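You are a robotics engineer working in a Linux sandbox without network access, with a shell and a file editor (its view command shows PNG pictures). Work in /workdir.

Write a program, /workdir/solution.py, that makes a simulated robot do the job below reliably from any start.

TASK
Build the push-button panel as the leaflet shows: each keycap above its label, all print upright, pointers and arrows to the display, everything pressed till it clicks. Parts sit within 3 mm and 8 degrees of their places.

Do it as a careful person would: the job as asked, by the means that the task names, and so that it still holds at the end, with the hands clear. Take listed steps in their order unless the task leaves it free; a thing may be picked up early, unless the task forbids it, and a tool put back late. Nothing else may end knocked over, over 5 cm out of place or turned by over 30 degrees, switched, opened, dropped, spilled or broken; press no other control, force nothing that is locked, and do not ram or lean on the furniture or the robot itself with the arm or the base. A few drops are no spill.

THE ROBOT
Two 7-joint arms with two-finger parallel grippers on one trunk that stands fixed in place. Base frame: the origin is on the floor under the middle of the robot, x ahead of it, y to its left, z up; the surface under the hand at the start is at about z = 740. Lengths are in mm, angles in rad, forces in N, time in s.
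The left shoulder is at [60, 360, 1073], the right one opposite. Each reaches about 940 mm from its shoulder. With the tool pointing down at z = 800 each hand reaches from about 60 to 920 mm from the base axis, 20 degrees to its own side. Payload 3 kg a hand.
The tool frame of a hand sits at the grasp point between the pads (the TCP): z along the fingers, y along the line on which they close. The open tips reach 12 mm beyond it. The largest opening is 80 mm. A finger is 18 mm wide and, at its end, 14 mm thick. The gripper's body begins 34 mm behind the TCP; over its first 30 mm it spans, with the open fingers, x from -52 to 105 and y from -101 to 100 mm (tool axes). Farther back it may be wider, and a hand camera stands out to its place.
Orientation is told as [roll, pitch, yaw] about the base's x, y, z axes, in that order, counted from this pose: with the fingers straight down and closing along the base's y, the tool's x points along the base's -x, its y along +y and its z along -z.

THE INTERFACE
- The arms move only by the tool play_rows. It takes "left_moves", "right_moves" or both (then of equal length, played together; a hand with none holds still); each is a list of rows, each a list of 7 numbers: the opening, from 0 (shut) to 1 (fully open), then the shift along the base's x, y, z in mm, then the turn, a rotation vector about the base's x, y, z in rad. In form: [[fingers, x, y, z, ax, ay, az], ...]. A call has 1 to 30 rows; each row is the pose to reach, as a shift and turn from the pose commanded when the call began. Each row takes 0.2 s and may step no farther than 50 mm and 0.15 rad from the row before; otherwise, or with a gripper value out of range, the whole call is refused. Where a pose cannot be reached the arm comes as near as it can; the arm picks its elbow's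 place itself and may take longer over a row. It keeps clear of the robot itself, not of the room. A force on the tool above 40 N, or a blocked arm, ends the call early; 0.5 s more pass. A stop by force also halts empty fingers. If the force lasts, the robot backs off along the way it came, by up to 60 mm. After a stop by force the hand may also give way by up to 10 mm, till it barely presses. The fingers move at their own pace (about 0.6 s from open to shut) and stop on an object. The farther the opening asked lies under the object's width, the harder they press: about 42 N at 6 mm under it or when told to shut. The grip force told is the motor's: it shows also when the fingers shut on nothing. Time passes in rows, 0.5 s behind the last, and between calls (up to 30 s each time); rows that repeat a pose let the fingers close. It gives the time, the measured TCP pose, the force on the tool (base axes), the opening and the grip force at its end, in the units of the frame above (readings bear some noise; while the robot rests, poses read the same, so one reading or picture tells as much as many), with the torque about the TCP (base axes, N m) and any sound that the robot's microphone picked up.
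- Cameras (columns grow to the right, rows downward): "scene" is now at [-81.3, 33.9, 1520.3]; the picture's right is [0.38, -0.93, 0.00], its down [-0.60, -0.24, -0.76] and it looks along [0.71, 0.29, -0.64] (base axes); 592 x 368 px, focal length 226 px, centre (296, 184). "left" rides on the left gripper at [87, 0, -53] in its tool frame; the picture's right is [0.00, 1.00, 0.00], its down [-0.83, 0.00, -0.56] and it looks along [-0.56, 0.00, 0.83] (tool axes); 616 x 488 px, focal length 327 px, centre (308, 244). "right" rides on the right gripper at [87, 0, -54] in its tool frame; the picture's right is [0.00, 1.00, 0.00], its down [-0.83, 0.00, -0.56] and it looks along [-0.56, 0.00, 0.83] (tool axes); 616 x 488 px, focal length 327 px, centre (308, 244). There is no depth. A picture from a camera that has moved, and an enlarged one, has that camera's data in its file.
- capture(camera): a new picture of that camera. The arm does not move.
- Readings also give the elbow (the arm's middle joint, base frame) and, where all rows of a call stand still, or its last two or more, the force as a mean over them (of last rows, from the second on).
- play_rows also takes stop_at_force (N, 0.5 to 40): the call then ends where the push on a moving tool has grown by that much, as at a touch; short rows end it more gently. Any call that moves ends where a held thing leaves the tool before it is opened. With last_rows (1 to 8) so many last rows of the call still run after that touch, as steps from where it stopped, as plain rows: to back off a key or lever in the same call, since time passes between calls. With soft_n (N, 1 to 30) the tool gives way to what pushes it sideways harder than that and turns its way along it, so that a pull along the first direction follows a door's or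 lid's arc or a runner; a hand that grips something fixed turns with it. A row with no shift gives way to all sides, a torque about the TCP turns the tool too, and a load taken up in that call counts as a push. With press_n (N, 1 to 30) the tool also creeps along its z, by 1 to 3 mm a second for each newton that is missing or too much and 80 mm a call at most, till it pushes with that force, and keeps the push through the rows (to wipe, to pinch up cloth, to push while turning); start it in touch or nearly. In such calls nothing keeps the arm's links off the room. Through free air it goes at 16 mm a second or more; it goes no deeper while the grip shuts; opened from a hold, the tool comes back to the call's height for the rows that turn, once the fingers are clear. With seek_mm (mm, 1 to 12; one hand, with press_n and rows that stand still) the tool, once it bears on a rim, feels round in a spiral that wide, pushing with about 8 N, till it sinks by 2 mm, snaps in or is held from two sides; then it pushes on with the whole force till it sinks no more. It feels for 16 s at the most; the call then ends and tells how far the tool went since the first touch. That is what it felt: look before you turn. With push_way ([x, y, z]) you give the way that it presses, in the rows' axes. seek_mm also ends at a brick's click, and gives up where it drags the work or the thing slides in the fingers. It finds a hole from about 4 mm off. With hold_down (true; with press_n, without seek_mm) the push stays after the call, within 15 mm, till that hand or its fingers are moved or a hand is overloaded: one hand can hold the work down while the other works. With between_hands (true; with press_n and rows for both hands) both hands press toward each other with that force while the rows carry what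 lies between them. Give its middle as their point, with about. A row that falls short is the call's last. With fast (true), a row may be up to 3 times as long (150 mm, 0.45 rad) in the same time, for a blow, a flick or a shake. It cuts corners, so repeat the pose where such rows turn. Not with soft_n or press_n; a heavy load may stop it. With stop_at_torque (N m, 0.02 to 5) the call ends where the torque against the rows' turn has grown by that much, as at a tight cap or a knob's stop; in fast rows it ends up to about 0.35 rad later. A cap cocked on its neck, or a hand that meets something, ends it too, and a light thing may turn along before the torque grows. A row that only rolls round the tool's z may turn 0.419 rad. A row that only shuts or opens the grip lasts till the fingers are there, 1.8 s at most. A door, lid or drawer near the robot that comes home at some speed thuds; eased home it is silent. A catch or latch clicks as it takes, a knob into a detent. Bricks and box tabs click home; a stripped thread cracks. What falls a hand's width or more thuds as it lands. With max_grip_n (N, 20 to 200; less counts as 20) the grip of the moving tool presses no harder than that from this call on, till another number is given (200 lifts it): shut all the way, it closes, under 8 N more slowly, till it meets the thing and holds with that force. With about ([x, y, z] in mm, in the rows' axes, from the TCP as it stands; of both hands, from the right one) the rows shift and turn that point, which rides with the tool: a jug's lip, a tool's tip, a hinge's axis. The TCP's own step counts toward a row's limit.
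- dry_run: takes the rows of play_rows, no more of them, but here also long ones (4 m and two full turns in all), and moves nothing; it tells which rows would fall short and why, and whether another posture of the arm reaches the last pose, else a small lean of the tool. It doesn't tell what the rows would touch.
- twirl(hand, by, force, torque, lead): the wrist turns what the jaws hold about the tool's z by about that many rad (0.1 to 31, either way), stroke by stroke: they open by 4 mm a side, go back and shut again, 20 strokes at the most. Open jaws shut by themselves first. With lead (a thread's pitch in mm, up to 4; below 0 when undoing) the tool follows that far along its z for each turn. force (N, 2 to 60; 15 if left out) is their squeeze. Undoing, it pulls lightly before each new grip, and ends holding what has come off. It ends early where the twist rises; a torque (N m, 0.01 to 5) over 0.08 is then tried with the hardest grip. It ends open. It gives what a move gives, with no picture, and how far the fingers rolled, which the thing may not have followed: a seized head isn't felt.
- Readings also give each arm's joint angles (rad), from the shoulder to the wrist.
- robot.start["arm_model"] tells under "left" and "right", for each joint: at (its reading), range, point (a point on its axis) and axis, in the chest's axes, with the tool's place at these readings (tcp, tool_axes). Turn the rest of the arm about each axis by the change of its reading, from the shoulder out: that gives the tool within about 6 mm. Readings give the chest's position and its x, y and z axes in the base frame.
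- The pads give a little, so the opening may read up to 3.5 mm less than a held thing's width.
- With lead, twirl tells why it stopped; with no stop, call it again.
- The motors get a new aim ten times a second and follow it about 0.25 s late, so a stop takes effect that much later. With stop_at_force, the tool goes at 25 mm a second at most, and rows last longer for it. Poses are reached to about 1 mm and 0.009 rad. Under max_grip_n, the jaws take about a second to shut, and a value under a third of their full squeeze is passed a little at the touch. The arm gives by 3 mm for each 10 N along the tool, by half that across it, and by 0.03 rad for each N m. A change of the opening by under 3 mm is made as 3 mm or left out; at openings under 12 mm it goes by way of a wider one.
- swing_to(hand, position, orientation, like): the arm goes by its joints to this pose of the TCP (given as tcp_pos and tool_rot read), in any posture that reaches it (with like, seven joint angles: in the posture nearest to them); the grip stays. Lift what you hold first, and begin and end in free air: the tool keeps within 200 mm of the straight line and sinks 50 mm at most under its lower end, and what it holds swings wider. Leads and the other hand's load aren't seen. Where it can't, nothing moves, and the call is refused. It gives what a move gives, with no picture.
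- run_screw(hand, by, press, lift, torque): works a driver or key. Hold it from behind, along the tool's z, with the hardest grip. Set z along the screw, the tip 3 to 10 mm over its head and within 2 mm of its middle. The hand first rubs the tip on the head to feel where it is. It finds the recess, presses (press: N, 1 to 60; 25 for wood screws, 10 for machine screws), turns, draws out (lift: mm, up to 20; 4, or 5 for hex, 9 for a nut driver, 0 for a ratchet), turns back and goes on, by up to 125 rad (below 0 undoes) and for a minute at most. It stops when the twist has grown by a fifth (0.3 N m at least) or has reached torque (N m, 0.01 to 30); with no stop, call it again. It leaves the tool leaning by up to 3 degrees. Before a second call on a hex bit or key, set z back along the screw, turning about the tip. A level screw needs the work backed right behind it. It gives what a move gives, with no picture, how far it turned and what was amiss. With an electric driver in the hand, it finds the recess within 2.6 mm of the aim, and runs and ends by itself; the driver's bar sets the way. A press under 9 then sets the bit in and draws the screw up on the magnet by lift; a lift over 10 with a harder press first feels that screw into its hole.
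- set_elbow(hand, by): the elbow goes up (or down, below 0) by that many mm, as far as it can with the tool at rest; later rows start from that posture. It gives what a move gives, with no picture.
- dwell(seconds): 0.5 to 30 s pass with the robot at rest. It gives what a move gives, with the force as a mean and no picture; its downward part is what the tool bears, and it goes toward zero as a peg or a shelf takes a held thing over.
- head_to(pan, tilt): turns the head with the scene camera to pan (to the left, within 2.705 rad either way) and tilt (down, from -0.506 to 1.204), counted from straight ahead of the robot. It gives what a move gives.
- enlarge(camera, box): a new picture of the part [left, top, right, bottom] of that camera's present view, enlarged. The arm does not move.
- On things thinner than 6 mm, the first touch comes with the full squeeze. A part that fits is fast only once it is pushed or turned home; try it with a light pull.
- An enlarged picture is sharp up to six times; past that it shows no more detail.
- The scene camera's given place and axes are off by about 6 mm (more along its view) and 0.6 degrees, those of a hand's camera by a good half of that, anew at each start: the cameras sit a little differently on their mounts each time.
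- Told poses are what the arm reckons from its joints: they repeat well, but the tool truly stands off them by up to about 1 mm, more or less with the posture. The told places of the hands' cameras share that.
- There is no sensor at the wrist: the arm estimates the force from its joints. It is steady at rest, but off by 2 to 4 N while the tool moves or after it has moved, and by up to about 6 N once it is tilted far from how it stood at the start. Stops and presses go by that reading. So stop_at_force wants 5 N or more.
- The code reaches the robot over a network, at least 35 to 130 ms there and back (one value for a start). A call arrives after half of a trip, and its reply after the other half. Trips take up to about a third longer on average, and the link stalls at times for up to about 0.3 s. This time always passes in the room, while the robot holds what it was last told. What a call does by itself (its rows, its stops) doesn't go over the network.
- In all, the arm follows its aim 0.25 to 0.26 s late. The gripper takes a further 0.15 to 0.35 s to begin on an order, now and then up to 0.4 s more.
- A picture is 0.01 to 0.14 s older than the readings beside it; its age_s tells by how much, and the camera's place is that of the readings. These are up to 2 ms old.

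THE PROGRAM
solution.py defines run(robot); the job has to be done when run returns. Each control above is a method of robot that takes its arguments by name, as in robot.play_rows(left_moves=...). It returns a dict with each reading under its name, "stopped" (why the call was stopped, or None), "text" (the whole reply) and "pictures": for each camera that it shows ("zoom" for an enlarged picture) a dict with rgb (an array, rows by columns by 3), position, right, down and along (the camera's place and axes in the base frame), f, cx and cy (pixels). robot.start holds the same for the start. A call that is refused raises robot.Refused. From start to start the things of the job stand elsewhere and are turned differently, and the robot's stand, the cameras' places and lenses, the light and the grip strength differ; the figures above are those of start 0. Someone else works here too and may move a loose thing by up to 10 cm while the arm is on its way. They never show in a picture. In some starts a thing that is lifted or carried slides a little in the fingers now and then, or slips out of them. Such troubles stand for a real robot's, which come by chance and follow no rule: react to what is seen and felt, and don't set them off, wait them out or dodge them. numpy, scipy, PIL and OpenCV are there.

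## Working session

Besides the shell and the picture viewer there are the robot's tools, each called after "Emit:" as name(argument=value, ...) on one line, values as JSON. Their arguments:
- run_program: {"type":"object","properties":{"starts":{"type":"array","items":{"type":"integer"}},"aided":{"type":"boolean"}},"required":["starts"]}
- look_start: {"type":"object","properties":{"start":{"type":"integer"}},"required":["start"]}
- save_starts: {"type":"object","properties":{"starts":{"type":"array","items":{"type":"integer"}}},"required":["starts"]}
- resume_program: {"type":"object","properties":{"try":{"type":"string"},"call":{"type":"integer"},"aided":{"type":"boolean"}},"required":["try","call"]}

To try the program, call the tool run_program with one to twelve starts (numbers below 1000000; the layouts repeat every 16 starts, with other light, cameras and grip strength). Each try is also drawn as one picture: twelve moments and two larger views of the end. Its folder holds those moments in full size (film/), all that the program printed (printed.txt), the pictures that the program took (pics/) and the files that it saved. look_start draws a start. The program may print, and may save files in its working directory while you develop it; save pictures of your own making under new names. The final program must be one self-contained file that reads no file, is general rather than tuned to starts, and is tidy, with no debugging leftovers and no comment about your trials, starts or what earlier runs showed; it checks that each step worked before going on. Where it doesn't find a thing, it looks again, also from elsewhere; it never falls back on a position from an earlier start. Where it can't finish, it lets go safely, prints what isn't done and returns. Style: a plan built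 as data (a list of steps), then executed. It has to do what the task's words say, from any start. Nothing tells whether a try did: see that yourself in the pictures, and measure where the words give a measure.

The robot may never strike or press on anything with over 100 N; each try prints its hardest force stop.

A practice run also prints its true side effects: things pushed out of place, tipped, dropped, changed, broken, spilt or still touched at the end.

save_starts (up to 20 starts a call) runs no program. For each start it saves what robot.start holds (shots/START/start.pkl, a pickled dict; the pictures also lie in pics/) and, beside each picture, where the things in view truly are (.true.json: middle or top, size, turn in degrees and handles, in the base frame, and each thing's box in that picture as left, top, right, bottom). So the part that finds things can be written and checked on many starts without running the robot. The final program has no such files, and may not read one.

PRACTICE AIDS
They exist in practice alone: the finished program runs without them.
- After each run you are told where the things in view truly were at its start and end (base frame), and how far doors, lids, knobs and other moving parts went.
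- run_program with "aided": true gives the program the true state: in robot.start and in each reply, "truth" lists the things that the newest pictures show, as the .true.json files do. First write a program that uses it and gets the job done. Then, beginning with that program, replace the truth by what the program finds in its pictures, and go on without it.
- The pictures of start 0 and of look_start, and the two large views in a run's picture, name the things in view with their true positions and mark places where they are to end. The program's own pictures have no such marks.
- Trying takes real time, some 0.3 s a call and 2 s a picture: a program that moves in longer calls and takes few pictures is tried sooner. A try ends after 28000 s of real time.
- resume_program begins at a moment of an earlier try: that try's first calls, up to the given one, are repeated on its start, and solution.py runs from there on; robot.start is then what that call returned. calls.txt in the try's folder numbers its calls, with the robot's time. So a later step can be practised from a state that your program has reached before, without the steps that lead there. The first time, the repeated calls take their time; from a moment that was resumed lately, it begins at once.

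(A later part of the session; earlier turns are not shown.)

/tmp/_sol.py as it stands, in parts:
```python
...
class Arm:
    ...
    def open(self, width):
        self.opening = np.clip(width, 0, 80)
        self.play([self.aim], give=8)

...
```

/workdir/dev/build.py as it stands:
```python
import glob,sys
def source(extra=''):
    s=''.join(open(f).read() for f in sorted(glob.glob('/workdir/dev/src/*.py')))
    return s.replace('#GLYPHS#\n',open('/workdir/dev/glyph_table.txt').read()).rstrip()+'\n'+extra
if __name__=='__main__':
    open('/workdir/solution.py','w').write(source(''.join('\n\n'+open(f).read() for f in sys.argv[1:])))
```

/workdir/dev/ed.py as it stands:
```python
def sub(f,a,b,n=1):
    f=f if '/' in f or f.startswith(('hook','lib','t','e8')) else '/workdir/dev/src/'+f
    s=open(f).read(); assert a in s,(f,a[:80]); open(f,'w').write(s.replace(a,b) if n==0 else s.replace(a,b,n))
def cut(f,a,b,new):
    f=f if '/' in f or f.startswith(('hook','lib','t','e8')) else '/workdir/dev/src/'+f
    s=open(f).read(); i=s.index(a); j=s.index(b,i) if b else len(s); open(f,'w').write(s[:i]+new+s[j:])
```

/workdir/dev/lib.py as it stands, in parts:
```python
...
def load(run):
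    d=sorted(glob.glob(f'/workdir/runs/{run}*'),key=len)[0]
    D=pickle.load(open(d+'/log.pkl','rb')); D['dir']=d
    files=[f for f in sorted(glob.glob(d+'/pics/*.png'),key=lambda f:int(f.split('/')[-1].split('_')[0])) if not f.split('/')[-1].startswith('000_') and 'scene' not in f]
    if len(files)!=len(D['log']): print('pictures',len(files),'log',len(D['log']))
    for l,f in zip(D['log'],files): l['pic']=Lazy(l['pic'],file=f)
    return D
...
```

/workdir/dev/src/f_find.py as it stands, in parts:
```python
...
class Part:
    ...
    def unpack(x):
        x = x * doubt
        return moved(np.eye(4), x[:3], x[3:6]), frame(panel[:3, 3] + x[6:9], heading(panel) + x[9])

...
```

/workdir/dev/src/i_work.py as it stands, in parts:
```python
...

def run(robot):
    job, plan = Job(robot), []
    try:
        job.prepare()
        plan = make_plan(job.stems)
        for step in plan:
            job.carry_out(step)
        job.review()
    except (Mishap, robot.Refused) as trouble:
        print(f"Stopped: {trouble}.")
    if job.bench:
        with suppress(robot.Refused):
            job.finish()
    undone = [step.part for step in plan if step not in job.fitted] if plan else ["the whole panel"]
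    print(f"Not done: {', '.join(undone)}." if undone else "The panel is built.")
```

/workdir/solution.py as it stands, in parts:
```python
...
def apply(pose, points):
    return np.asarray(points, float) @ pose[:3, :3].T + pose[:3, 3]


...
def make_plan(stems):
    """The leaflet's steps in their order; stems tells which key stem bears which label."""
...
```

```bash
cd /workdir/runs/034_start47; sed -n 161p notes.txt; grep -n "39[3-9]\.[0-9]" calls.txt | head -12 | cut -c1-400; cd /workdir/dev; python - <<'E'
import pickle
D=pickle.load(open('/workdir/runs/034_start47/log.pkl','rb'))
for m in D['moves']:
    if 393<m['t']<400: print(m['t'],m['tag'],m['joints'],m['stopped'],m['text'])
E
grep -l "limit at 40" /workdir/runs/*/notes.txt; grep -h "^LOST" /workdir/runs/0[23]*/notes.txt | cut -c1-150 | head -30
```

```text
    396.9 l open<pick          [390.91 271.16 754.19] err [0.6  0.53 0.43] [-1. -0.  0.] F [-0.1 -0.7 -0.2] w 44.8   stopped in row 1 (left hand): passed its limit at 40 N (the readings
357:357 393.7 s play_rows
358:358 393.7 s enlarge
359:359 394.5 s play_rows
360:360 395.9 s play_rows
361:361 396.9 s play_rows
362:362 397.9 s play_rows
931:931 1393.6 s play_rows
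932:932 1395.3 s play_rows
933:933 1396.5 s play_rows
1499:1499 2395.7 s play_rows
1500:1500 2395.8 s enlarge
393.7 follow<g [-0.005, 0.211, 0.162, 2.855, -0.403, 0.08, -0.654] None 
394.5 move<pick [0.093, 0.284, 0.052, 2.829, -0.468, 0.028, -0.6] None 
395.9 move<lower [0.15, 0.332, -0.007, 2.815, -0.485, -0.009, -0.581] None 
396.9 open<pick [0.147, 0.332, -0.005, 2.815, -0.485, -0.007, -0.583] stopped in row 1 (left hand): the force on the tool passed its limit at 40 N (the readings are from after the stop); the commanded pose is now the measured one 
/workdir/runs/006_start0/notes.txt
/workdir/runs/012_start1/notes.txt
/workdir/runs/019_start10/notes.txt
/workdir/runs/029_start4/notes.txt
/workdir/runs/034_start47/notes.txt
LOST [741.53 268.35 792.49] 33.6  stopped in row 7 (left hand): the held thing left the tool; the commanded pose is now the measured one
LOST [ 686.19 -160.16  801.97] 12.2  stopped in row 8 (right hand): the held thing left the tool; the commanded pose is now the measured one
LOST [669.74 235.05 788.63] 39.2  stopped in row 5 (left hand): the held thing left the tool; the commanded pose is now the measured one
LOST [562.26  27.68 791.08] 15.7  stopped in row 6 (right hand): the held thing left the tool; the commanded pose is now the measured one
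LOST [514.5   -0.4  788.36] 5.2  stopped in row 17 (left hand): the held thing left the tool; the commanded pose is now the measured one
LOST [392.51 269.76 786.59] 38.8  stopped in row 3 (left hand): the held thing left the tool; the commanded pose is now the measured one
LOST [667.01 197.76 803.99] 38.8  None
```

```bash
cd /workdir/runs; grep -B4 -A3 "limit at 40" 029_start4/notes.txt 019_start10/notes.txt | cut -c1-250; cd /workdir/dev; python - <<'E'
import pickle,glob,numpy as np
n=0;c=0
for f in sorted(glob.glob('/workdir/runs/031*/log.pkl')):
    D=pickle.load(open(f,'rb'))
    for m in D['moves']:
        if m['tag'].startswith(('open<pick',)):
            n+=1
            if abs(m['joints'][5])<0.12: c+=1; print(f[14:25],m['step'],m['joints'],m['force'],m['stopped'])
print(n,c)
E
```

```text
029_start4/notes.txt-    811.4 l move<pick          [796.29 168.59 767.71] err [-0.17 -0.09 -1.51] [-2. -2.  1.] F [-0.5  1.4  0.1] w 24.6   
029_start4/notes.txt-    813.2 l move<lower         [796.69 168.19 753.61] err [ 0.23 -0.49 -0.61] [-2. -2. -1.] F [-0.3  0.8  0.8] w 24.6   
029_start4/notes.txt-    814.4 l open<pick          [796.99 168.49 752.91] err [ 0.53 -0.19 -1.31] [-2. -2.  1.] F [-0.3  1.2  0.6] w 12.0   
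029_start4/notes.txt-pick True [ -0.42   0.01 -13.04] [ 0.2  0.  39.1]
029_start4/notes.txt:    819.1 l follow<g           [794.79 165.69 824.91] err [ 0.42 -0.89 22.13] [ 2. -2.  5.] F [ 0.2  0.2 -0.8] w 12.0 [ 0.2  1.   0.1  1.2 -0.1  1.  -1.4]  stopped in row 20 (left hand): passed its limit at 40 N (the reading
029_start4/notes.txt:  ! follow Mishap('stopped in row 20 (left hand): the force on the tool passed its limit at 40 N (the readings are from after the stop); the commanded pose is now the measured one')
029_start4/notes.txt:  ! attempt Mishap('stopped in row 20 (left hand): the force on the tool passed its limit at 40 N (the readings are from after the stop); the commanded pose is now the measured one')
029_start4/notes.txt-    823.2 l follow<g           [513.79 -72.21 772.31] err [-0.89 -0.96 -0.49] [-2.  2. -0.] F [-0.5  0.7  1.3] w 12.0 [ 0.6  0.7  0.2  1.9 -0.2  0.6 -0.9]  
029_start4/notes.txt-check_hold [ -0.51  -0.01 -12.93] [ 0.2  1.1 39.6]
029_start4/notes.txt-    826.2 l move<lower         [515.39 -70.03 753.56] err [0.78 0.53 2.52] [-0.  2. -2.] F [0.  0.5 2.1] w 12.0   stopped in row 11 (left hand): changed by as much as was asked; the 
--
019_start10/notes.txt-    284.1 l push<insert        [712.74  46.83 782.1 ] err [ 2.94 -2.14 16.16] [ -4. -12.  -1.] F [-2.   1.8 28.9] w 29.3  
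019_start10/notes.txt-    284.9 l push<insert        [712.74  46.83 782.1 ] err [ 3.37 -2.43 17.8 ] [ -4. -12.  -1.] F [-0.8  1.8 29.8] w 29.3  
019_start10/notes.txt-    285.6 l push<insert        [712.64  46.83 782.1 ] err [ 3.52 -2.69 19.08] [ -4. -15.  -1.] F [-0.2  0.3 31.1] w 29.3  
019_start10/notes.txt-    286.4 l push<insert        [712.44  46.83 782.1 ] err [ 3.44 -2.77 19.84] [ -4. -13.  -1.] F [ 0.1 -0.1 32.4] w 29.3  
019_start10/notes.txt:    287.0 l ease<push          [712.94  46.73 782.4 ] err [-0.16 -0.07  0.8 ] [-1.  1. -0.] F [-1.7  0.1  5.2] w 29.3  stopped in row 1 (left hand): passed its limit at 40 N (the readings
019_start10/notes.txt-    288.2 l open<let_go        [713.04  47.03 782.1 ] err [-0.56  0.33  0.2 ] [ 1. -0.  0.] F [0.5 0.7 3.5] w 36.3  
019_start10/notes.txt-    289.1 l rise<let_go        [712.74  47.03 809.5 ] err [-0.86  0.33 -0.4 ] [-0.  0.  0.] F [ 0.8  0.5 -0.2] w 36.3  
019_start10/notes.txt-inspect [1.13 0.24 1.05] [-0.1 -0.9  0.2] silent
031_start32 orange ring [-0.047, 0.33, -0.026, 2.824, -0.248, -0.01, 0.316] [0.7 0.2 2.3] None
031_start34 blue ring [-0.262, 0.38, 0.126, 2.681, -0.497, 0.091, -0.312] [-1.3 -1.   0.1] None
031_start43 orange ring [0.255, 0.393, 0.019, 2.642, -0.03, 0.103, 0.225] [2.6 1.6 1.3] None
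031_start44 knob [0.328, 0.36, -0.045, 2.728, 0.305, 0.058, 0.246] [-0.3  1.8  1.5] None
031_start45 knob [0.225, 0.367, -0.031, 2.714, 0.199, 0.059, -1.92] [-0.5  1.1  2.2] None
031_start45 7 [0.545, 0.351, -0.061, 2.752, 0.51, 0.045, -0.869] [ 0.3  1.3 -0.1] None
031_start55 display [0.216, 0.312, -0.009, 2.876, -0.103, -0.047, 1.459] [ 0.8 -0.2  3.1] None
264 7
```

```bash
cd /workdir/dev; rm -rf src_final1; cp -r src src_final1; python build.py; python lint.py; wc /workdir/solution.py; grep -n -i "open(\|pickle\|note(\|truth\|debug\|trial\|print(" /workdir/solution.py | cut -c1-160; awk 'length>120' /workdir/solution.py | wc -l; sed -n 66,80p /workdir/solution.py | cut -c1-130; md5sum /workdir/solution.py
```

```text
unused ['run']
no docstring ['camera_pose', 'run', 'errors']
1774 lines; long [] trailing []
22 '' ''  geometry '' 'def unit(v):'
65 '' ''  what things look like '' '# Outlines of the pr'
325 '' ''  finding shapes in pictures '' 'class View:'
495 '' ''  the arms "# A hand's pose has " ''
697 '' ''  finding the panel and the parts '' 'BARE_PANEL, LEAFLET_'
911 '' ''  the bench and the ways to move on it '' 'CLUTTER_HEIGHT = 25.'
1218 '' ''  the job '' '@dataclass(frozen=Tr'
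 1773 10622 89559 /workdir/solution.py
667:    def open(self, width):
777:        error, trial_panel = unpack(x)
780:            expected, observed = apply(inv(told @ error) @ trial_panel, corners), apply(seen, corners)
1575:            arm.open(narrow - 7)
1577:            arm.open(transfer.width + transfer.play)
1592:        arm.open(arm.width + 1 + play)
1653:        arm.open(60)
1768:        print(f"Stopped: {trouble}.")
1773:    print(f"Not done: {', '.join(undone)}." if undone else "The panel is built.")
0

# Outlines of the printed words: loops of (column, row) bytes that fill a 255 x 255 box.
GLYPHS = {
    "0": "hSWTJ5kpnyujLqg0rz+0Urdlt3G3lrWmsrWtwKbLndKT1obYedhq1l/RVslQvkutSJhHiUhlSlJORVI7WDJhK2sndyU= ewBfAksGQwk4"
         "DS4TJRocIhYqDzQKQAVOA1sAbwCJA6UJuw/IFNEc3CTkLOk070H1SvhZ/GX9dP+C/5b+pfu79cfw0OvZ5OLc6tHwxvmx/KL/if92/Fv5T"
         "vVB8DbqLOQj3BvTFMsPwgu2B5wCjAA=",
    "1": "XwEGKAMqAk0ET1csWyteLV7YXNpX2wLbAN4B/gT//f7//P/c/dqu2qrZqNemAaIA",
    "2": "NgsiFhIkBzcDRARGSElKR1I3Xy1vKIYmmyqnMa8+sE2qW5tphHlZkzKrHbwOywDfAP4D//3+//z/2vzXWtdX1lXUXMtnwX6yyojceels9"
         "Vr5R/Y29C7tI+EY0Q69B6ICiABhAUkG",
    "3": "ZQFNBjgMKhMcHREpDDMIQAtCSkVMQ1E5WTBnKnYnhSeVKaAspzGvO7FEsU+rWqBjj2iAal1rXG1cjV2QYJF3kZOUoJernbSkuK64vLTHq"
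         "tCf1I7Yethm1VjPTcVGtkO0BLcBuAC7BswP2R3nLvBG+Vn8dv+Q/7P7x/bV8eHr7OPy3PnS/sP/s/um9JrpkNmIyYOwf619sHvEdtNy3m"
         "zmZu9d9FT3SPc+9C/uJOAX0w/CCaYChgA=",
    "4": "lzGZN5dElqWQpzemNaQ3oX1PkzM= jgCJAwKkAKsAyQTLk8yWz5f+mf/P/9L8087YzP7L/8n/qvyn2KfUptOk1ALRAA==",
    "5": "FwEVBAqKD4xKjE6KW4JofnV7gHuPfaCCrIu2mrijuK61vazJoNGR14TZddlg1FHMSsVEu0G6Ar4AwArVE+El7Tj2Ufxv/4n/p/y7983w3"
         "ubs2vbM/L7/sP+d94XueOBrz2C1WJlVhFVrWVRjUGNOXVMpVSZZJegl6iLqAuQA",
4d04f8fd38d6c4a59529ea287ceb9bea  /workdir/solution.py
```

Emit:
run_program(starts=[101])

```text
start 101: the program ran to its end; ended at 772 s after 664 calls; force stops 0; side effects: none; picture: runs/035_start101/film.png
truly, at the start (base frame, mm): time dial ring middle [757.0, 338.0, 744.0], turned 117.0 degrees; power dial ring middle [557.0, 502.0, 744.0], turned 114.0 degrees; button spring middle [884.0, 339.0, 746.0], turned -53.0 degrees; seven keycap middle [624.0, -122.0, 746.0], turned -27.0 degrees; start keycap middle [625.0, -210.0, 746.0], turned -4.0 degrees; two keycap middle [680.0, -82.0, 746.0], turned 12.0 degrees; four keycap middle [570.0, -292.0, 746.0], turned -75.0 degrees; nine keycap middle [498.0, -121.0, 746.0], turned 50.0 degrees; zero keycap middle [462.0, 44.0, 746.0], turned 171.0 degrees; stop keycap middle [564.0, -139.0, 746.0], turned -164.0 degrees; one keycap middle [458.0, -174.0, 746.0], turned 58.0 degrees; six keycap middle [721.0, -274.0, 746.0], turned -140.0 degrees; three keycap middle [793.0, -160.0, 746.0], turned 173.0 degrees; eight keycap middle [423.0, -106.0, 746.0], turned 82.0 degrees; five keycap middle [541.0, 83.0, 746.0], turned -69.0 degrees; pointer knob middle [468.0, 251.0, 749.0], turned -19.0 degrees
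truly, at the end (base frame, mm): time dial ring middle [667.0, 196.0, 764.0], turned -90.0 degrees; power dial ring middle [667.0, 136.0, 764.0], turned -90.0 degrees; seven keycap middle [651.0, 80.0, 769.0], turned -90.0 degrees; start keycap middle [616.0, 8.0, 769.0], turned -90.0 degrees; two keycap middle [721.0, 44.0, 769.0], turned -90.0 degrees; four keycap middle [686.0, 80.0, 769.0], turned -90.0 degrees; nine keycap middle [651.0, 8.0, 769.0], turned -90.0 degrees; zero keycap middle [616.0, 44.0, 769.0], turned -90.0 degrees; stop keycap middle [616.0, 80.0, 769.0], turned -90.0 degrees; one keycap middle [721.0, 80.0, 769.0], turned -90.0 degrees; six keycap middle [686.0, 8.0, 769.0], turned -90.0 degrees; three keycap middle [721.0, 8.0, 769.0], turned -90.0 degrees; eight keycap middle [651.0, 44.0, 769.0], turned -90.0 degrees; five keycap middle [686.0, 44.0, 769.0], turned -90.0 degrees; pointer knob middle [666.0, 136.0, 778.0], turned -90.0 degrees; pointer knob middle [666.0, 196.0, 778.0], turned -90.0 degrees
The panel is built.
```

```bash
cd /workdir/dev; md5sum /workdir/solution.py; cat ends.py; python ends.py 035
```

```text
4d04f8fd38d6c4a59529ea287ceb9bea  /workdir/solution.py
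"""contact sheet of the last two hand pictures of each run"""
import sys,glob,cv2,numpy as np
ims=[]
for r in sys.argv[1:]:
    for d in sorted(glob.glob(f'/workdir/runs/{r}*')):
        fs=sorted(glob.glob(d+'/pics/*.png'),key=lambda f:int(f.split('/')[-1].split('_')[0]))[-2:]
        a=[cv2.imread(f)[::-1,::-1] for f in fs[::-1]]
        a=[cv2.resize(x,(330,262),interpolation=cv2.INTER_AREA)[:,35:295] for x in a]
        im=np.ascontiguousarray(np.hstack(a)); im=np.uint8(255*(im/max(np.percentile(im,99.5),1)).clip(0,1)**.8)
        cv2.putText(im,d.split('_')[-1],(3,16),0,.55,(0,255,255),2); ims.append(im)
n=min(3,len(ims))
while len(ims)%n: ims.append(ims[0]*0)
cv2.imwrite('/workdir/pics/ends.png',np.vstack([np.hstack(ims[i:i+n]) for i in range(0,len(ims),n)]))
```

View /workdir/pics/ends.png

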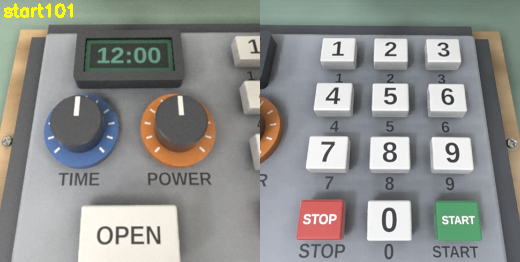

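```bash
cd /workdir/dev; python - <<'E'
from ed import *
sub('f_find.py','error, trial_panel = unpack(x)','error, pose = unpack(x)')
sub('f_find.py','apply(inv(told @ error) @ trial_panel, corners)','apply(inv(told @ error) @ pose, corners)')
sub('i_work.py','''def run(robot):
''','''def run(robot):
    """Makes the plan, carries it out step by step and tells what is left undone."""
''')
E
python build.py; python lint.py | head -3; python -c "
import importlib.util as u
s=u.spec_from_file_location('solution','/workdir/solution.py'); m=u.module_from_spec(s); import sys; sys.modules['solution']=m; s.loader.exec_module(m); print(len(m.make_plan({t:(0,0) for t in m.CAP_PRINTS})),'steps')"; sed -n 766,790p /workdir/solution.py; md5sum /workdir/solution.py; cp /workdir/solution.py final_a.py.txt
```

```text
unused ['run']
no docstring ['camera_pose', 'errors']
1775 lines; long [] trailing []
20 steps

def fit_camera(sightings, panel):
    """The camera's error and the panel's pose that best explain (camera's told pose, panel as it saw it) pairs."""
    corners = grid((-60, 45), (-100, 100), [0]).reshape(-1, 3)
    doubt = np.array([5, 5, 5, 0.01, 0.01, 0.01, 20, 20, 0.5, 0.03])

    def unpack(x):
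        x = x * doubt
        return moved(np.eye(4), x[:3], x[3:6]), frame(panel[:3, 3] + x[6:9], heading(panel) + x[9])

    def errors(x):
        error, pose = unpack(x)
        result = [x]
        for told, seen in sightings:
            expected, observed = apply(inv(told @ error) @ pose, corners), apply(seen, corners)
            result.append((expected[:, :2] / expected[:, 2:] * observed[:, 2:] - observed[:, :2]).ravel() / 0.3)
        return np.concatenate(result)

    fit = least_squares(errors, np.zeros(10), loss="soft_l1", f_scale=2)
    return *unpack(fit.x), 0.3 * np.sqrt(np.mean(fit.fun[10:] ** 2))


def find_leaflet(view, near):
    """The pose of a standing leaflet's foot near a guess, and how much of it the picture bears out."""
    poses = [near @ frame((0, y, 0), yaw) for y in (0, -80, 80) for yaw in np.arange(-0.12, 0.12, 0.008)]
0cbf205dcd65c2523a951d5d53a78098  /workdir/solution.py
```

Emit:
run_program(starts=[1001,2023,3019,4013,5008,6002,7011,8004,9014,10015,11016,12010])

```text
start 1001: the program ran to its end; ended at 763 s after 683 calls; force stops 0; side effects: none; picture: runs/036_start1001/film.png
truly, at the start (base frame, mm): time dial ring middle [564.0, 125.0, 744.0], turned 75.0 degrees; power dial ring middle [890.0, 193.0, 744.0], turned 82.0 degrees; button spring middle [741.0, 230.0, 746.0], turned -144.0 degrees; seven keycap middle [588.0, -226.0, 746.0], turned 178.0 degrees; start keycap middle [771.0, -413.0, 746.0], turned -12.0 degrees; two keycap middle [474.0, -249.0, 746.0], turned 18.0 degrees; four keycap middle [657.0, -466.0, 746.0], turned 100.0 degrees; nine keycap middle [841.0, -83.0, 746.0], turned 21.0 degrees; zero keycap middle [489.0, -122.0, 746.0], turned -150.0 degrees; stop keycap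 middle [675.0, -358.0, 746.0], turned -98.0 degrees; one keycap middle [578.0, -133.0, 746.0], turned -123.0 degrees; six keycap middle [443.0, -191.0, 746.0], turned 104.0 degrees; three keycap middle [543.0, -379.0, 746.0], turned -122.0 degrees; eight keycap middle [545.0, -218.0, 746.0], turned -161.0 degrees; five keycap middle [847.0, -410.0, 746.0], turned 180.0 degrees; pointer knob middle [571.0, 18.0, 749.0], turned -111.0 degrees
truly, at the end (base frame, mm): time dial ring middle [717.0, -4.0, 764.0], turned -90.0 degrees; power dial ring middle [717.0, -64.0, 764.0], turned -90.0 degrees; button spring middle [659.0, -33.0, 766.0], turned -170.0 degrees; seven keycap middle [701.0, -120.0, 769.0], turned -90.0 degrees; two keycap middle [771.0, -156.0, 769.0], turned -90.0 degrees; four keycap middle [736.0, -120.0, 769.0], turned -90.0 degrees; nine keycap middle [701.0, -192.0, 769.0], turned -90.0 degrees; stop keycap middle [666.0, -120.0, 769.0], turned -90.0 degrees; one keycap middle [771.0, -120.0, 769.0], turned -90.0 degrees; five keycap middle [736.0, -156.0, 769.0], turned -90.0 degrees; pointer knob middle [716.0, -64.0, 778.0], turned -90.0 degrees; pointer knob middle [716.0, -4.0, 778.0], turned -91.0 degrees; clock display middle [767.0, -34.0, 766.0], turned -90.0 degrees; display bezel middle [767.0, -34.0, 767.0], turned 90.0 degrees; door button middle [658.0, -34.0, 769.0], turned -90.0 degrees; cam lever middle [657.0, -547.0, 744.0], turned -78.0 degrees
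The panel is built.

start 2023: the program ran to its end; ended at 799 s after 687 calls; force stops 0; side effects: none; picture: runs/036_start2023/film.png
truly, at the start (base frame, mm): time dial ring middle [476.0, 93.0, 744.0], turned -24.0 degrees; power dial ring middle [670.0, 266.0, 744.0], turned 110.0 degrees; seven keycap middle [455.0, -252.0, 746.0], turned 169.0 degrees; start keycap middle [530.0, -72.0, 746.0], turned 113.0 degrees; two keycap middle [608.0, -243.0, 746.0], turned -144.0 degrees; four keycap middle [672.0, -210.0, 746.0], turned 128.0 degrees; nine keycap middle [837.0, -369.0, 746.0], turned 177.0 degrees; zero keycap middle [438.0, -165.0, 746.0], turned 8.0 degrees; stop keycap middle [778.0, -333.0, 746.0], turned 130.0 degrees; one keycap middle [627.0, -169.0, 746.0], turned -149.0 degrees; six keycap middle [699.0, -356.0, 746.0], turned 154.0 degrees; three keycap middle [681.0, -288.0, 746.0], turned -73.0 degrees; eight keycap middle [556.0, -380.0, 746.0], turned -6.0 degrees; five keycap middle [755.0, -290.0, 746.0], turned -164.0 degrees; pointer knob middle [740.0, 193.0, 749.0], turned -116.0 degrees; pointer knob middle [555.0, 270.0, 749.0], turned 7.0 degrees
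truly, at the end (base frame, mm): time dial ring middle [667.0, 97.0, 764.0], turned -90.0 degrees; power dial ring middle [667.0, 37.0, 764.0], turned -90.0 degrees; seven keycap middle [652.0, -19.0, 769.0], turned -90.0 degrees; start keycap middle [617.0, -91.0, 769.0], turned -90.0 degrees; two keycap middle [722.0, -55.0, 769.0], turned -89.0 degrees; four keycap middle [687.0, -19.0, 769.0], turned -90.0 degrees; nine keycap middle [652.0, -91.0, 769.0], turned -90.0 degrees; zero keycap middle [617.0, -55.0, 769.0], turned -90.0 degrees; stop keycap middle [617.0, -19.0, 769.0], turned -90.0 degrees; one keycap middle [722.0, -19.0, 769.0], turned -90.0 degrees; six keycap middle [687.0, -91.0, 769.0], turned -89.0 degrees; three keycap middle [722.0, -91.0, 769.0], turned -90.0 degrees; eight keycap middle [652.0, -55.0, 769.0], turned -90.0 degrees; five keycap middle [687.0, -55.0, 769.0], turned -90.0 degrees; pointer knob middle [667.0, 97.0, 778.0], turned -90.0 degrees; pointer knob middle [667.0, 37.0, 778.0], turned -90.0 degrees
The panel is built.

start 3019: the program ran to its end; ended at 737 s after 652 calls; force stops 0; side effects: none; picture: runs/036_start3019/film.png
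truly, at the start (base frame, mm): time dial ring middle [586.0, 169.0, 744.0], turned -81.0 degrees; power dial ring middle [451.0, 247.0, 744.0], turned -139.0 degrees; button spring middle [564.0, 222.0, 746.0], turned 91.0 degrees; seven keycap middle [424.0, -118.0, 746.0], turned 177.0 degrees; start keycap middle [787.0, -265.0, 746.0], turned -130.0 degrees; two keycap middle [879.0, -299.0, 746.0], turned -44.0 degrees; four keycap middle [741.0, -401.0, 746.0], turned -76.0 degrees; nine keycap middle [553.0, -237.0, 746.0], turned 59.0 degrees; zero keycap middle [798.0, -464.0, 746.0], turned -36.0 degrees; stop keycap middle [442.0, -316.0, 746.0], turned 131.0 degrees; one keycap middle [589.0, -375.0, 746.0], turned -158.0 degrees; six keycap middle [541.0, -426.0, 746.0], turned 88.0 degrees; three keycap middle [666.0, -404.0, 746.0], turned 47.0 degrees; eight keycap middle [741.0, -270.0, 746.0], turned -21.0 degrees; five keycap middle [782.0, -172.0, 746.0], turned -26.0 degrees; pointer knob middle [508.0, 74.0, 749.0], turned 98.0 degrees
truly, at the end (base frame, mm): time dial ring middle [666.0, 46.0, 764.0], turned -90.0 degrees; power dial ring middle [666.0, -14.0, 764.0], turned -90.0 degrees; seven keycap middle [651.0, -70.0, 769.0], turned -90.0 degrees; start keycap middle [616.0, -142.0, 769.0], turned -90.0 degrees; two keycap middle [721.0, -106.0, 769.0], turned -90.0 degrees; four keycap middle [686.0, -70.0, 769.0], turned -90.0 degrees; nine keycap middle [651.0, -142.0, 769.0], turned -89.0 degrees; zero keycap middle [616.0, -106.0, 769.0], turned -90.0 degrees; stop keycap middle [616.0, -70.0, 769.0], turned -90.0 degrees; one keycap middle [721.0, -70.0, 769.0], turned -90.0 degrees; six keycap middle [686.0, -142.0,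 769.0], turned -90.0 degrees; three keycap middle [721.0, -142.0, 769.0], turned -90.0 degrees; eight keycap middle [651.0, -106.0, 769.0], turned -90.0 degrees; five keycap middle [686.0, -106.0, 769.0], turned -90.0 degrees; pointer knob middle [666.0, 46.0, 778.0], turned -90.0 degrees; pointer knob middle [666.0, -14.0, 778.0], turned -90.0 degrees
The panel is built.

start 4013: the program ran to its end; ended at 692 s after 669 calls; force stops 0; side effects: none; picture: runs/036_start4013/film.png
truly, at the start (base frame, mm): time dial ring middle [704.0, 299.0, 744.0], turned -91.0 degrees; power dial ring middle [459.0, 21.0, 744.0], turned 38.0 degrees; button spring middle [640.0, 310.0, 746.0], turned -104.0 degrees; seven keycap middle [400.0, -231.0, 746.0], turned -42.0 degrees; start keycap middle [665.0, -382.0, 746.0], turned -106.0 degrees; two keycap middle [580.0, -278.0, 746.0], turned -56.0 degrees; four keycap middle [674.0, -308.0, 746.0], turned 55.0 degrees; nine keycap middle [853.0, -346.0, 746.0], turned -158.0 degrees; zero keycap middle [754.0, -307.0, 746.0], turned -52.0 degrees; stop keycap middle [460.0, -176.0, 746.0], turned 174.0 degrees; one keycap middle [762.0, -358.0, 746.0], turned -162.0 degrees; six keycap middle [504.0, -141.0, 746.0], turned 163.0 degrees; three keycap middle [625.0, -265.0, 746.0], turned 23.0 degrees; eight keycap middle [576.0, -423.0, 746.0], turned 116.0 degrees; five keycap middle [505.0, -381.0, 746.0], turned -99.0 degrees; pointer knob middle [440.0, 303.0, 749.0], turned 160.0 degrees
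truly, at the end (base frame, mm): time dial ring middle [667.0, 47.0, 764.0], turned -90.0 degrees; power dial ring middle [667.0, -14.0, 764.0], turned -90.0 degrees; seven keycap middle [651.0, -69.0, 769.0], turned -90.0 degrees; start keycap middle [616.0, -141.0, 769.0], turned -90.0 degrees; two keycap middle [721.0, -106.0, 769.0], turned -90.0 degrees; four keycap middle [686.0, -69.0, 769.0], turned -90.0 degrees; nine keycap middle [651.0, -141.0, 769.0], turned -90.0 degrees; zero keycap middle [616.0, -105.0, 769.0], turned -90.0 degrees; stop keycap middle [616.0, -69.0, 769.0], turned -90.0 degrees; one keycap middle [721.0, -70.0, 769.0], turned -90.0 degrees; six keycap middle [686.0, -141.0, 769.0], turned -90.0 degrees; three keycap middle [721.0, -142.0, 769.0], turned -90.0 degrees; eight keycap middle [651.0, -105.0, 769.0], turned -90.0 degrees; five keycap middle [686.0, -105.0, 769.0], turned -90.0 degrees; pointer knob middle [666.0, -13.0, 778.0], turned -90.0 degrees; pointer knob middle [666.0, 47.0, 778.0], turned -90.0 degrees
The panel is built.

start 5008: the program ran to its end; ended at 753 s after 644 calls; force stops 0; side effects: none; picture: runs/036_start5008/film.png
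truly, at the start (base frame, mm): time dial ring middle [509.0, 228.0, 744.0], turned -154.0 degrees; power dial ring middle [404.0, 365.0, 744.0], turned -127.0 degrees; button spring middle [795.0, 181.0, 746.0], turned -156.0 degrees; seven keycap middle [675.0, -131.0, 746.0], turned 104.0 degrees; start keycap middle [709.0, -204.0, 746.0], turned -88.0 degrees; two keycap middle [548.0, -185.0, 746.0], turned 66.0 degrees; four keycap middle [772.0, -140.0, 746.0], turned 125.0 degrees; nine keycap middle [581.0, -252.0, 746.0], turned 178.0 degrees; zero keycap middle [469.0, -38.0, 746.0], turned -134.0 degrees; stop keycap middle [788.0, 132.0, 746.0], turned -174.0 degrees; one keycap middle [732.0, -92.0, 746.0], turned 145.0 degrees; six keycap middle [511.0, 7.0, 746.0], turned -81.0 degrees; three keycap middle [456.0, 45.0, 746.0], turned 7.0 degrees; eight keycap middle [553.0, -70.0, 746.0], turned -98.0 degrees; five keycap middle [627.0, -154.0, 746.0], turned 13.0 degrees; pointer knob middle [672.0, 319.0, 749.0], turned -5.0 degrees
truly, at the end (base frame, mm): time dial ring middle [667.0, 196.0, 764.0], turned -90.0 degrees; power dial ring middle [667.0, 136.0, 764.0], turned -90.0 degrees; seven keycap middle [651.0, 80.0, 769.0], turned -90.0 degrees; start keycap middle [616.0, 8.0, 769.0], turned -90.0 degrees; two keycap middle [721.0, 44.0, 769.0], turned -90.0 degrees; four keycap middle [686.0, 80.0, 769.0], turned -90.0 degrees; nine keycap middle [651.0, 8.0, 769.0], turned -90.0 degrees; zero keycap middle [616.0, 44.0, 769.0], turned -90.0 degrees; stop keycap middle [616.0, 80.0, 769.0], turned -90.0 degrees; one keycap middle [721.0, 80.0, 769.0], turned -90.0 degrees; six keycap middle [686.0, 8.0, 769.0], turned -89.0 degrees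; three keycap middle [721.0, 8.0, 769.0], turned -90.0 degrees; eight keycap middle [651.0, 44.0, 769.0], turned -90.0 degrees; five keycap middle [686.0, 44.0, 769.0], turned -90.0 degrees; pointer knob middle [666.0, 136.0, 778.0], turned -90.0 degrees; pointer knob middle [666.0, 196.0, 778.0], turned -90.0 degrees
The panel is built.

start 6002: the program ran to its end; ended at 775 s after 703 calls; force stops 0; side effects: none; picture: runs/036_start6002/film.png
truly, at the start (base frame, mm): time dial ring middle [447.0, 369.0, 744.0], turned -128.0 degrees; power dial ring middle [768.0, 387.0, 744.0], turned 65.0 degrees; seven keycap middle [521.0, 18.0, 746.0], turned 5.0 degrees; start keycap middle [441.0, -74.0, 746.0], turned 79.0 degrees; two keycap middle [784.0, -133.0, 746.0], turned -117.0 degrees; four keycap middle [580.0, -52.0, 746.0], turned 105.0 degrees; nine keycap middle [834.0, -226.0, 746.0], turned -70.0 degrees; zero keycap middle [502.0, -205.0, 746.0], turned -100.0 degrees; stop keycap middle [789.0, -375.0, 746.0], turned -9.0 degrees; one keycap middle [483.0, -122.0, 746.0], turned 82.0 degrees; six keycap middle [689.0, -200.0, 746.0], turned 150.0 degrees; three keycap middle [462.0, -18.0, 746.0], turned -158.0 degrees; eight keycap middle [545.0, -227.0, 746.0], turned 127.0 degrees; five keycap middle [773.0, -318.0, 746.0], turned -28.0 degrees; pointer knob middle [927.0, 398.0, 749.0], turned -132.0 degrees; pointer knob middle [693.0, 341.0, 749.0], turned 2.0 degrees
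truly, at the end (base frame, mm): time dial ring middle [717.0, 147.0, 764.0], turned -90.0 degrees; power dial ring middle [717.0, 87.0, 764.0], turned -90.0 degrees; seven keycap middle [701.0, 31.0, 769.0], turned -91.0 degrees; two keycap middle [771.0, -5.0, 769.0], turned -90.0 degrees; four keycap middle [736.0, 31.0, 769.0], turned -90.0 degrees; nine keycap middle [701.0, -41.0, 769.0], turned -90.0 degrees; stop keycap middle [666.0, 31.0, 769.0], turned -89.0 degrees; one keycap middle [771.0, 31.0, 769.0], turned -90.0 degrees; six keycap middle [736.0, -41.0, 769.0], turned -90.0 degrees; three keycap middle [771.0, -41.0, 769.0], turned -90.0 degrees; eight keycap middle [701.0, -5.0, 769.0], turned -90.0 degrees; five keycap middle [736.0, -5.0, 769.0], turned -90.0 degrees; pointer knob middle [716.0, 147.0, 778.0], turned -90.0 degrees; pointer knob middle [716.0, 87.0, 778.0], turned -90.0 degrees; clock display middle [767.0, 117.0, 766.0], turned -90.0 degrees; display bezel middle [767.0, 117.0, 767.0], turned 90.0 degrees
The panel is built.

start 7011: the program did not end by itself; ended at 0 s after 0 calls; force stops 0; side effects: none; picture: runs/036_start7011/film.png
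truly, at the start (base frame, mm): time dial ring middle [524.0, -168.0, 744.0], turned 128.0 degrees; power dial ring middle [816.0, 348.0, 744.0], turned -100.0 degrees; button spring middle [639.0, 371.0, 746.0], turned -110.0 degrees; seven keycap middle [554.0, -88.0, 746.0], turned 7.0 degrees; start keycap middle [730.0, -388.0, 746.0], turned 21.0 degrees; two keycap middle [776.0, -237.0, 746.0], turned 74.0 degrees; four keycap middle [586.0, 33.0, 746.0], turned -22.0 degrees; nine keycap middle [891.0, -313.0, 746.0], turned 152.0 degrees; zero keycap middle [671.0, -234.0, 746.0], turned -158.0 degrees; stop keycap middle [562.0, -319.0, 746.0], turned 81.0 degrees; one keycap middle [595.0, -28.0, 746.0], turned -47.0 degrees; six keycap middle [616.0, -244.0, 746.0], turned -50.0 degrees; three keycap middle [736.0, -318.0, 746.0], turned 171.0 degrees; eight keycap middle [691.0, -310.0, 746.0], turned -32.0 degrees; five keycap middle [501.0, -311.0, 746.0], turned -79.0 degrees; pointer knob middle [576.0, 307.0, 749.0], turned -144.0 degrees
truly, at the end (base frame, mm): time dial ring middle [524.0, -168.0, 744.0], turned 128.0 degrees; power dial ring middle [816.0, 348.0, 744.0], turned -100.0 degrees; button spring middle [639.0, 371.0, 746.0], turned -110.0 degrees; seven keycap middle [554.0, -88.0, 746.0], turned 7.0 degrees; start keycap middle [730.0, -388.0, 746.0], turned 21.0 degrees; two keycap middle [776.0, -237.0, 746.0], turned 74.0 degrees; four keycap middle [586.0, 33.0, 746.0], turned -22.0 degrees; nine keycap middle [891.0, -313.0, 746.0], turned 152.0 degrees; zero keycap middle [671.0, -234.0, 746.0], turned -158.0 degrees; stop keycap middle [562.0, -319.0, 746.0], turned 81.0 degrees; one keycap middle [595.0, -28.0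, 746.0], turned -47.0 degrees; six keycap middle [616.0, -244.0, 746.0], turned -50.0 degrees; three keycap middle [736.0, -318.0, 746.0], turned 171.0 degrees; eight keycap middle [691.0, -310.0, 746.0], turned -32.0 degrees; five keycap middle [501.0, -311.0, 746.0], turned -79.0 degrees; pointer knob middle [576.0, 307.0, 749.0], turned -144.0 degrees

start 8004: the program ran to its end; ended at 730 s after 652 calls; force stops 0; side effects: none; picture: runs/036_start8004/film.png
truly, at the start (base frame, mm): time dial ring middle [880.0, 339.0, 744.0], turned -156.0 degrees; power dial ring middle [519.0, 192.0, 744.0], turned -66.0 degrees; button spring middle [753.0, 185.0, 746.0], turned 35.0 degrees; seven keycap middle [554.0, -275.0, 746.0], turned 33.0 degrees; start keycap middle [440.0, 29.0, 746.0], turned 78.0 degrees; two keycap middle [649.0, -385.0, 746.0], turned -148.0 degrees; four keycap middle [705.0, -221.0, 746.0], turned -115.0 degrees; nine keycap middle [392.0, -345.0, 746.0], turned -78.0 degrees; zero keycap middle [873.0, -272.0, 746.0], turned 52.0 degrees; stop keycap middle [502.0, -1.0, 746.0], turned 44.0 degrees; one keycap middle [597.0, -176.0, 746.0], turned 175.0 degrees; six keycap middle [779.0, -192.0, 746.0], turned -67.0 degrees; three keycap middle [750.0, -288.0, 746.0], turned -13.0 degrees; eight keycap middle [639.0, -257.0, 746.0], turned -120.0 degrees; five keycap middle [588.0, -322.0, 746.0], turned 89.0 degrees; pointer knob middle [783.0, -20.0, 749.0], turned -75.0 degrees
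truly, at the end (base frame, mm): time dial ring middle [667.0, 97.0, 764.0], turned -90.0 degrees; power dial ring middle [667.0, 36.0, 764.0], turned -90.0 degrees; seven keycap middle [652.0, -20.0, 769.0], turned -90.0 degrees; two keycap middle [722.0, -56.0, 769.0], turned -90.0 degrees; four keycap middle [687.0, -20.0, 769.0], turned -90.0 degrees; zero keycap middle [617.0, -56.0, 769.0], turned -90.0 degrees; stop keycap middle [617.0, -20.0, 769.0], turned -91.0 degrees; one keycap middle [722.0, -20.0, 769.0], turned -90.0 degrees; six keycap middle [687.0, -92.0, 769.0], turned -90.0 degrees; three keycap middle [722.0, -92.0, 769.0], turned -90.0 degrees; eight keycap middle [652.0, -56.0, 769.0], turned -90.0 degrees; pointer knob middle [667.0, 96.0, 778.0], turned -91.0 degrees; pointer knob middle [667.0, 36.0, 778.0], turned -90.0 degrees; clock display middle [718.0, 66.0, 766.0], turned -90.0 degrees; display bezel middle [718.0, 66.0, 767.0], turned 90.0 degrees; door button middle [609.0, 66.0, 769.0], turned -90.0 degrees
The panel is built.

start 9014: the program ran to its end; ended at 691 s after 626 calls; force stops 0; side effects: none; picture: runs/036_start9014/film.png
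truly, at the start (base frame, mm): time dial ring middle [537.0, 64.0, 744.0], turned 31.0 degrees; power dial ring middle [843.0, 290.0, 744.0], turned -72.0 degrees; button spring middle [814.0, 183.0, 746.0], turned 78.0 degrees; seven keycap middle [498.0, -232.0, 746.0], turned 132.0 degrees; start keycap middle [736.0, -295.0, 746.0], turned -149.0 degrees; two keycap middle [620.0, -336.0, 746.0], turned -8.0 degrees; four keycap middle [546.0, -347.0, 746.0], turned -60.0 degrees; nine keycap middle [498.0, -360.0, 746.0], turned 128.0 degrees; zero keycap middle [438.0, -184.0, 746.0], turned -82.0 degrees; stop keycap middle [787.0, -334.0, 746.0], turned -63.0 degrees; one keycap middle [643.0, -234.0, 746.0], turned 56.0 degrees; six keycap middle [543.0, -73.0, 746.0], turned -165.0 degrees; three keycap middle [817.0, -191.0, 746.0], turned -159.0 degrees; eight keycap middle [797.0, -284.0, 746.0], turned 170.0 degrees; five keycap middle [492.0, -24.0, 746.0], turned -2.0 degrees; pointer knob middle [611.0, 370.0, 749.0], turned 155.0 degrees
truly, at the end (base frame, mm): time dial ring middle [717.0, 97.0, 764.0], turned -90.0 degrees; power dial ring middle [717.0, 37.0, 764.0], turned -90.0 degrees; seven keycap middle [702.0, -19.0, 769.0], turned -90.0 degrees; start keycap middle [667.0, -91.0, 769.0], turned -90.0 degrees; two keycap middle [772.0, -55.0, 769.0], turned -90.0 degrees; four keycap middle [737.0, -19.0, 769.0], turned -90.0 degrees; nine keycap middle [702.0, -91.0, 769.0], turned -90.0 degrees; zero keycap middle [667.0, -55.0, 769.0], turned -90.0 degrees; stop keycap middle [667.0, -19.0, 769.0], turned -90.0 degrees; one keycap middle [772.0, -19.0, 769.0], turned -90.0 degrees; six keycap middle [737.0, -91.0, 769.0],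 turned -90.0 degrees; three keycap middle [772.0, -91.0, 769.0], turned -90.0 degrees; eight keycap middle [702.0, -55.0, 769.0], turned -90.0 degrees; five keycap middle [737.0, -55.0, 769.0], turned -90.0 degrees; pointer knob middle [717.0, 97.0, 778.0], turned -90.0 degrees; pointer knob middle [717.0, 37.0, 778.0], turned -90.0 degrees
The panel is built.

start 10015: the program ran to its end; ended at 746 s after 647 calls; force stops 0; side effects: none; picture: runs/036_start10015/film.png
truly, at the start (base frame, mm): time dial ring middle [389.0, 270.0, 744.0], turned 50.0 degrees; power dial ring middle [487.0, 246.0, 744.0], turned 95.0 degrees; button spring middle [548.0, 192.0, 746.0], turned 31.0 degrees; seven keycap middle [482.0, 33.0, 746.0], turned -110.0 degrees; start keycap middle [721.0, -191.0, 746.0], turned -30.0 degrees; two keycap middle [674.0, -235.0, 746.0], turned -59.0 degrees; four keycap middle [509.0, 103.0, 746.0], turned 56.0 degrees; nine keycap middle [407.0, -14.0, 746.0], turned -55.0 degrees; zero keycap middle [775.0, -291.0, 746.0], turned -150.0 degrees; stop keycap middle [459.0, 184.0, 746.0], turned -31.0 degrees; one keycap middle [714.0, -85.0, 746.0], turned 95.0 degrees; six keycap middle [618.0, -132.0, 746.0], turned -74.0 degrees; three keycap middle [541.0, -15.0, 746.0], turned -165.0 degrees; eight keycap middle [767.0, -99.0, 746.0], turned 54.0 degrees; five keycap middle [485.0, -131.0, 746.0], turned 63.0 degrees; pointer knob middle [588.0, 348.0, 749.0], turned 81.0 degrees
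truly, at the end (base frame, mm): time dial ring middle [667.0, 197.0, 764.0], turned -90.0 degrees; power dial ring middle [667.0, 136.0, 764.0], turned -90.0 degrees; seven keycap middle [651.0, 80.0, 769.0], turned -90.0 degrees; start keycap middle [616.0, 8.0, 769.0], turned -90.0 degrees; two keycap middle [721.0, 44.0, 769.0], turned -90.0 degrees; four keycap middle [686.0, 80.0, 769.0], turned -90.0 degrees; nine keycap middle [651.0, 8.0, 769.0], turned -90.0 degrees; zero keycap middle [616.0, 44.0, 769.0], turned -89.0 degrees; stop keycap middle [616.0, 80.0, 769.0], turned -90.0 degrees; one keycap middle [721.0, 80.0, 769.0], turned -90.0 degrees; six keycap middle [686.0, 8.0, 769.0], turned -90.0 degrees; three keycap middle [721.0, 8.0, 769.0], turned -90.0 degrees; eight keycap middle [651.0, 44.0, 769.0], turned -90.0 degrees; five keycap middle [686.0, 44.0, 769.0], turned -90.0 degrees; pointer knob middle [666.0, 136.0, 778.0], turned -90.0 degrees; pointer knob middle [666.0, 196.0, 778.0], turned -90.0 degrees
The panel is built.

start 11016: the program ran to its end; ended at 785 s after 692 calls; force stops 0; side effects: none; picture: runs/036_start11016/film.png
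truly, at the start (base frame, mm): time dial ring middle [427.0, -74.0, 744.0], turned 173.0 degrees; power dial ring middle [648.0, 173.0, 744.0], turned 25.0 degrees; button spring middle [501.0, 355.0, 746.0], turned -12.0 degrees; seven keycap middle [492.0, -27.0, 746.0], turned -49.0 degrees; start keycap middle [743.0, -334.0, 746.0], turned 48.0 degrees; two keycap middle [510.0, -192.0, 746.0], turned -144.0 degrees; four keycap middle [577.0, -336.0, 746.0], turned -11.0 degrees; nine keycap middle [547.0, 47.0, 746.0], turned 22.0 degrees; zero keycap middle [529.0, -308.0, 746.0], turned 72.0 degrees; stop keycap middle [783.0, -272.0, 746.0], turned -26.0 degrees; one keycap middle [729.0, -425.0, 746.0], turned 58.0 degrees; six keycap middle [711.0, -264.0, 746.0], turned -66.0 degrees; three keycap middle [773.0, -215.0, 746.0], turned 82.0 degrees; eight keycap middle [509.0, -237.0, 746.0], turned -103.0 degrees; five keycap middle [782.0, -160.0, 746.0], turned -143.0 degrees; pointer knob middle [639.0, 291.0, 749.0], turned 7.0 degrees
truly, at the end (base frame, mm): time dial ring middle [666.0, 46.0, 764.0], turned -90.0 degrees; power dial ring middle [667.0, -14.0, 764.0], turned -90.0 degrees; seven keycap middle [651.0, -70.0, 769.0], turned -90.0 degrees; start keycap middle [617.0, -142.0, 769.0], turned -90.0 degrees; two keycap middle [722.0, -106.0, 769.0], turned -89.0 degrees; four keycap middle [686.0, -70.0, 769.0], turned -90.0 degrees; nine keycap middle [652.0, -142.0, 769.0], turned -89.0 degrees; zero keycap middle [617.0, -106.0, 769.0], turned -90.0 degrees; stop keycap middle [616.0, -70.0, 769.0], turned -90.0 degrees; one keycap middle [721.0, -70.0, 769.0], turned -90.0 degrees; six keycap middle [687.0, -142.0, 769.0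], turned -89.0 degrees; three keycap middle [722.0, -142.0, 769.0], turned -90.0 degrees; eight keycap middle [652.0, -106.0, 769.0], turned -90.0 degrees; five keycap middle [687.0, -106.0, 769.0], turned -90.0 degrees; pointer knob middle [666.0, 46.0, 778.0], turned -90.0 degrees; pointer knob middle [666.0, -14.0, 778.0], turned -91.0 degrees
The panel is built.

start 12010: the program ran to its end; ended at 735 s after 693 calls; force stops 0; side effects: none; picture: runs/036_start12010/film.png
truly, at the start (base frame, mm): time dial ring middle [527.0, 65.0, 744.0], turned 53.0 degrees; power dial ring middle [684.0, 196.0, 744.0], turned -92.0 degrees; button spring middle [745.0, 186.0, 746.0], turned -113.0 degrees; seven keycap middle [635.0, -276.0, 746.0], turned -145.0 degrees; start keycap middle [839.0, -332.0, 746.0], turned -86.0 degrees; two keycap middle [569.0, -325.0, 746.0], turned 121.0 degrees; four keycap middle [765.0, -359.0, 746.0], turned 139.0 degrees; nine keycap middle [494.0, -166.0, 746.0], turned 152.0 degrees; zero keycap middle [653.0, -229.0, 746.0], turned 119.0 degrees; stop keycap middle [829.0, -39.0, 746.0], turned 62.0 degrees; one keycap middle [547.0, -186.0, 746.0], turned 48.0 degrees; six keycap middle [541.0, -86.0, 746.0], turned 60.0 degrees; three keycap middle [774.0, -238.0, 746.0], turned -13.0 degrees; eight keycap middle [577.0, -387.0, 746.0], turned -173.0 degrees; five keycap middle [718.0, -326.0, 746.0], turned 70.0 degrees; pointer knob middle [564.0, 260.0, 749.0], turned -40.0 degrees
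truly, at the end (base frame, mm): time dial ring middle [717.0, 46.0, 764.0], turned -90.0 degrees; power dial ring middle [717.0, -14.0, 764.0], turned -90.0 degrees; seven keycap middle [701.0, -70.0, 769.0], turned -90.0 degrees; start keycap middle [666.0, -142.0, 769.0], turned -90.0 degrees; two keycap middle [771.0, -106.0, 769.0], turned -90.0 degrees; four keycap middle [736.0, -70.0, 769.0], turned -90.0 degrees; nine keycap middle [701.0, -142.0, 769.0], turned -90.0 degrees; zero keycap middle [666.0, -106.0, 769.0], turned -90.0 degrees; stop keycap middle [666.0, -70.0, 769.0], turned -90.0 degrees; one keycap middle [771.0, -70.0, 769.0], turned -90.0 degrees; six keycap middle [736.0, -142.0, 769.0], turned -90.0 degrees; three keycap middle [771.0, -142.0, 769.0], turned -89.0 degrees; eight keycap middle [701.0, -106.0, 769.0], turned -90.0 degrees; five keycap middle [736.0, -106.0, 769.0], turned -90.0 degrees; pointer knob middle [716.0, -14.0, 778.0], turned -90.0 degrees; pointer knob middle [716.0, 46.0, 778.0], turned -91.0 degrees
The panel is built.
```

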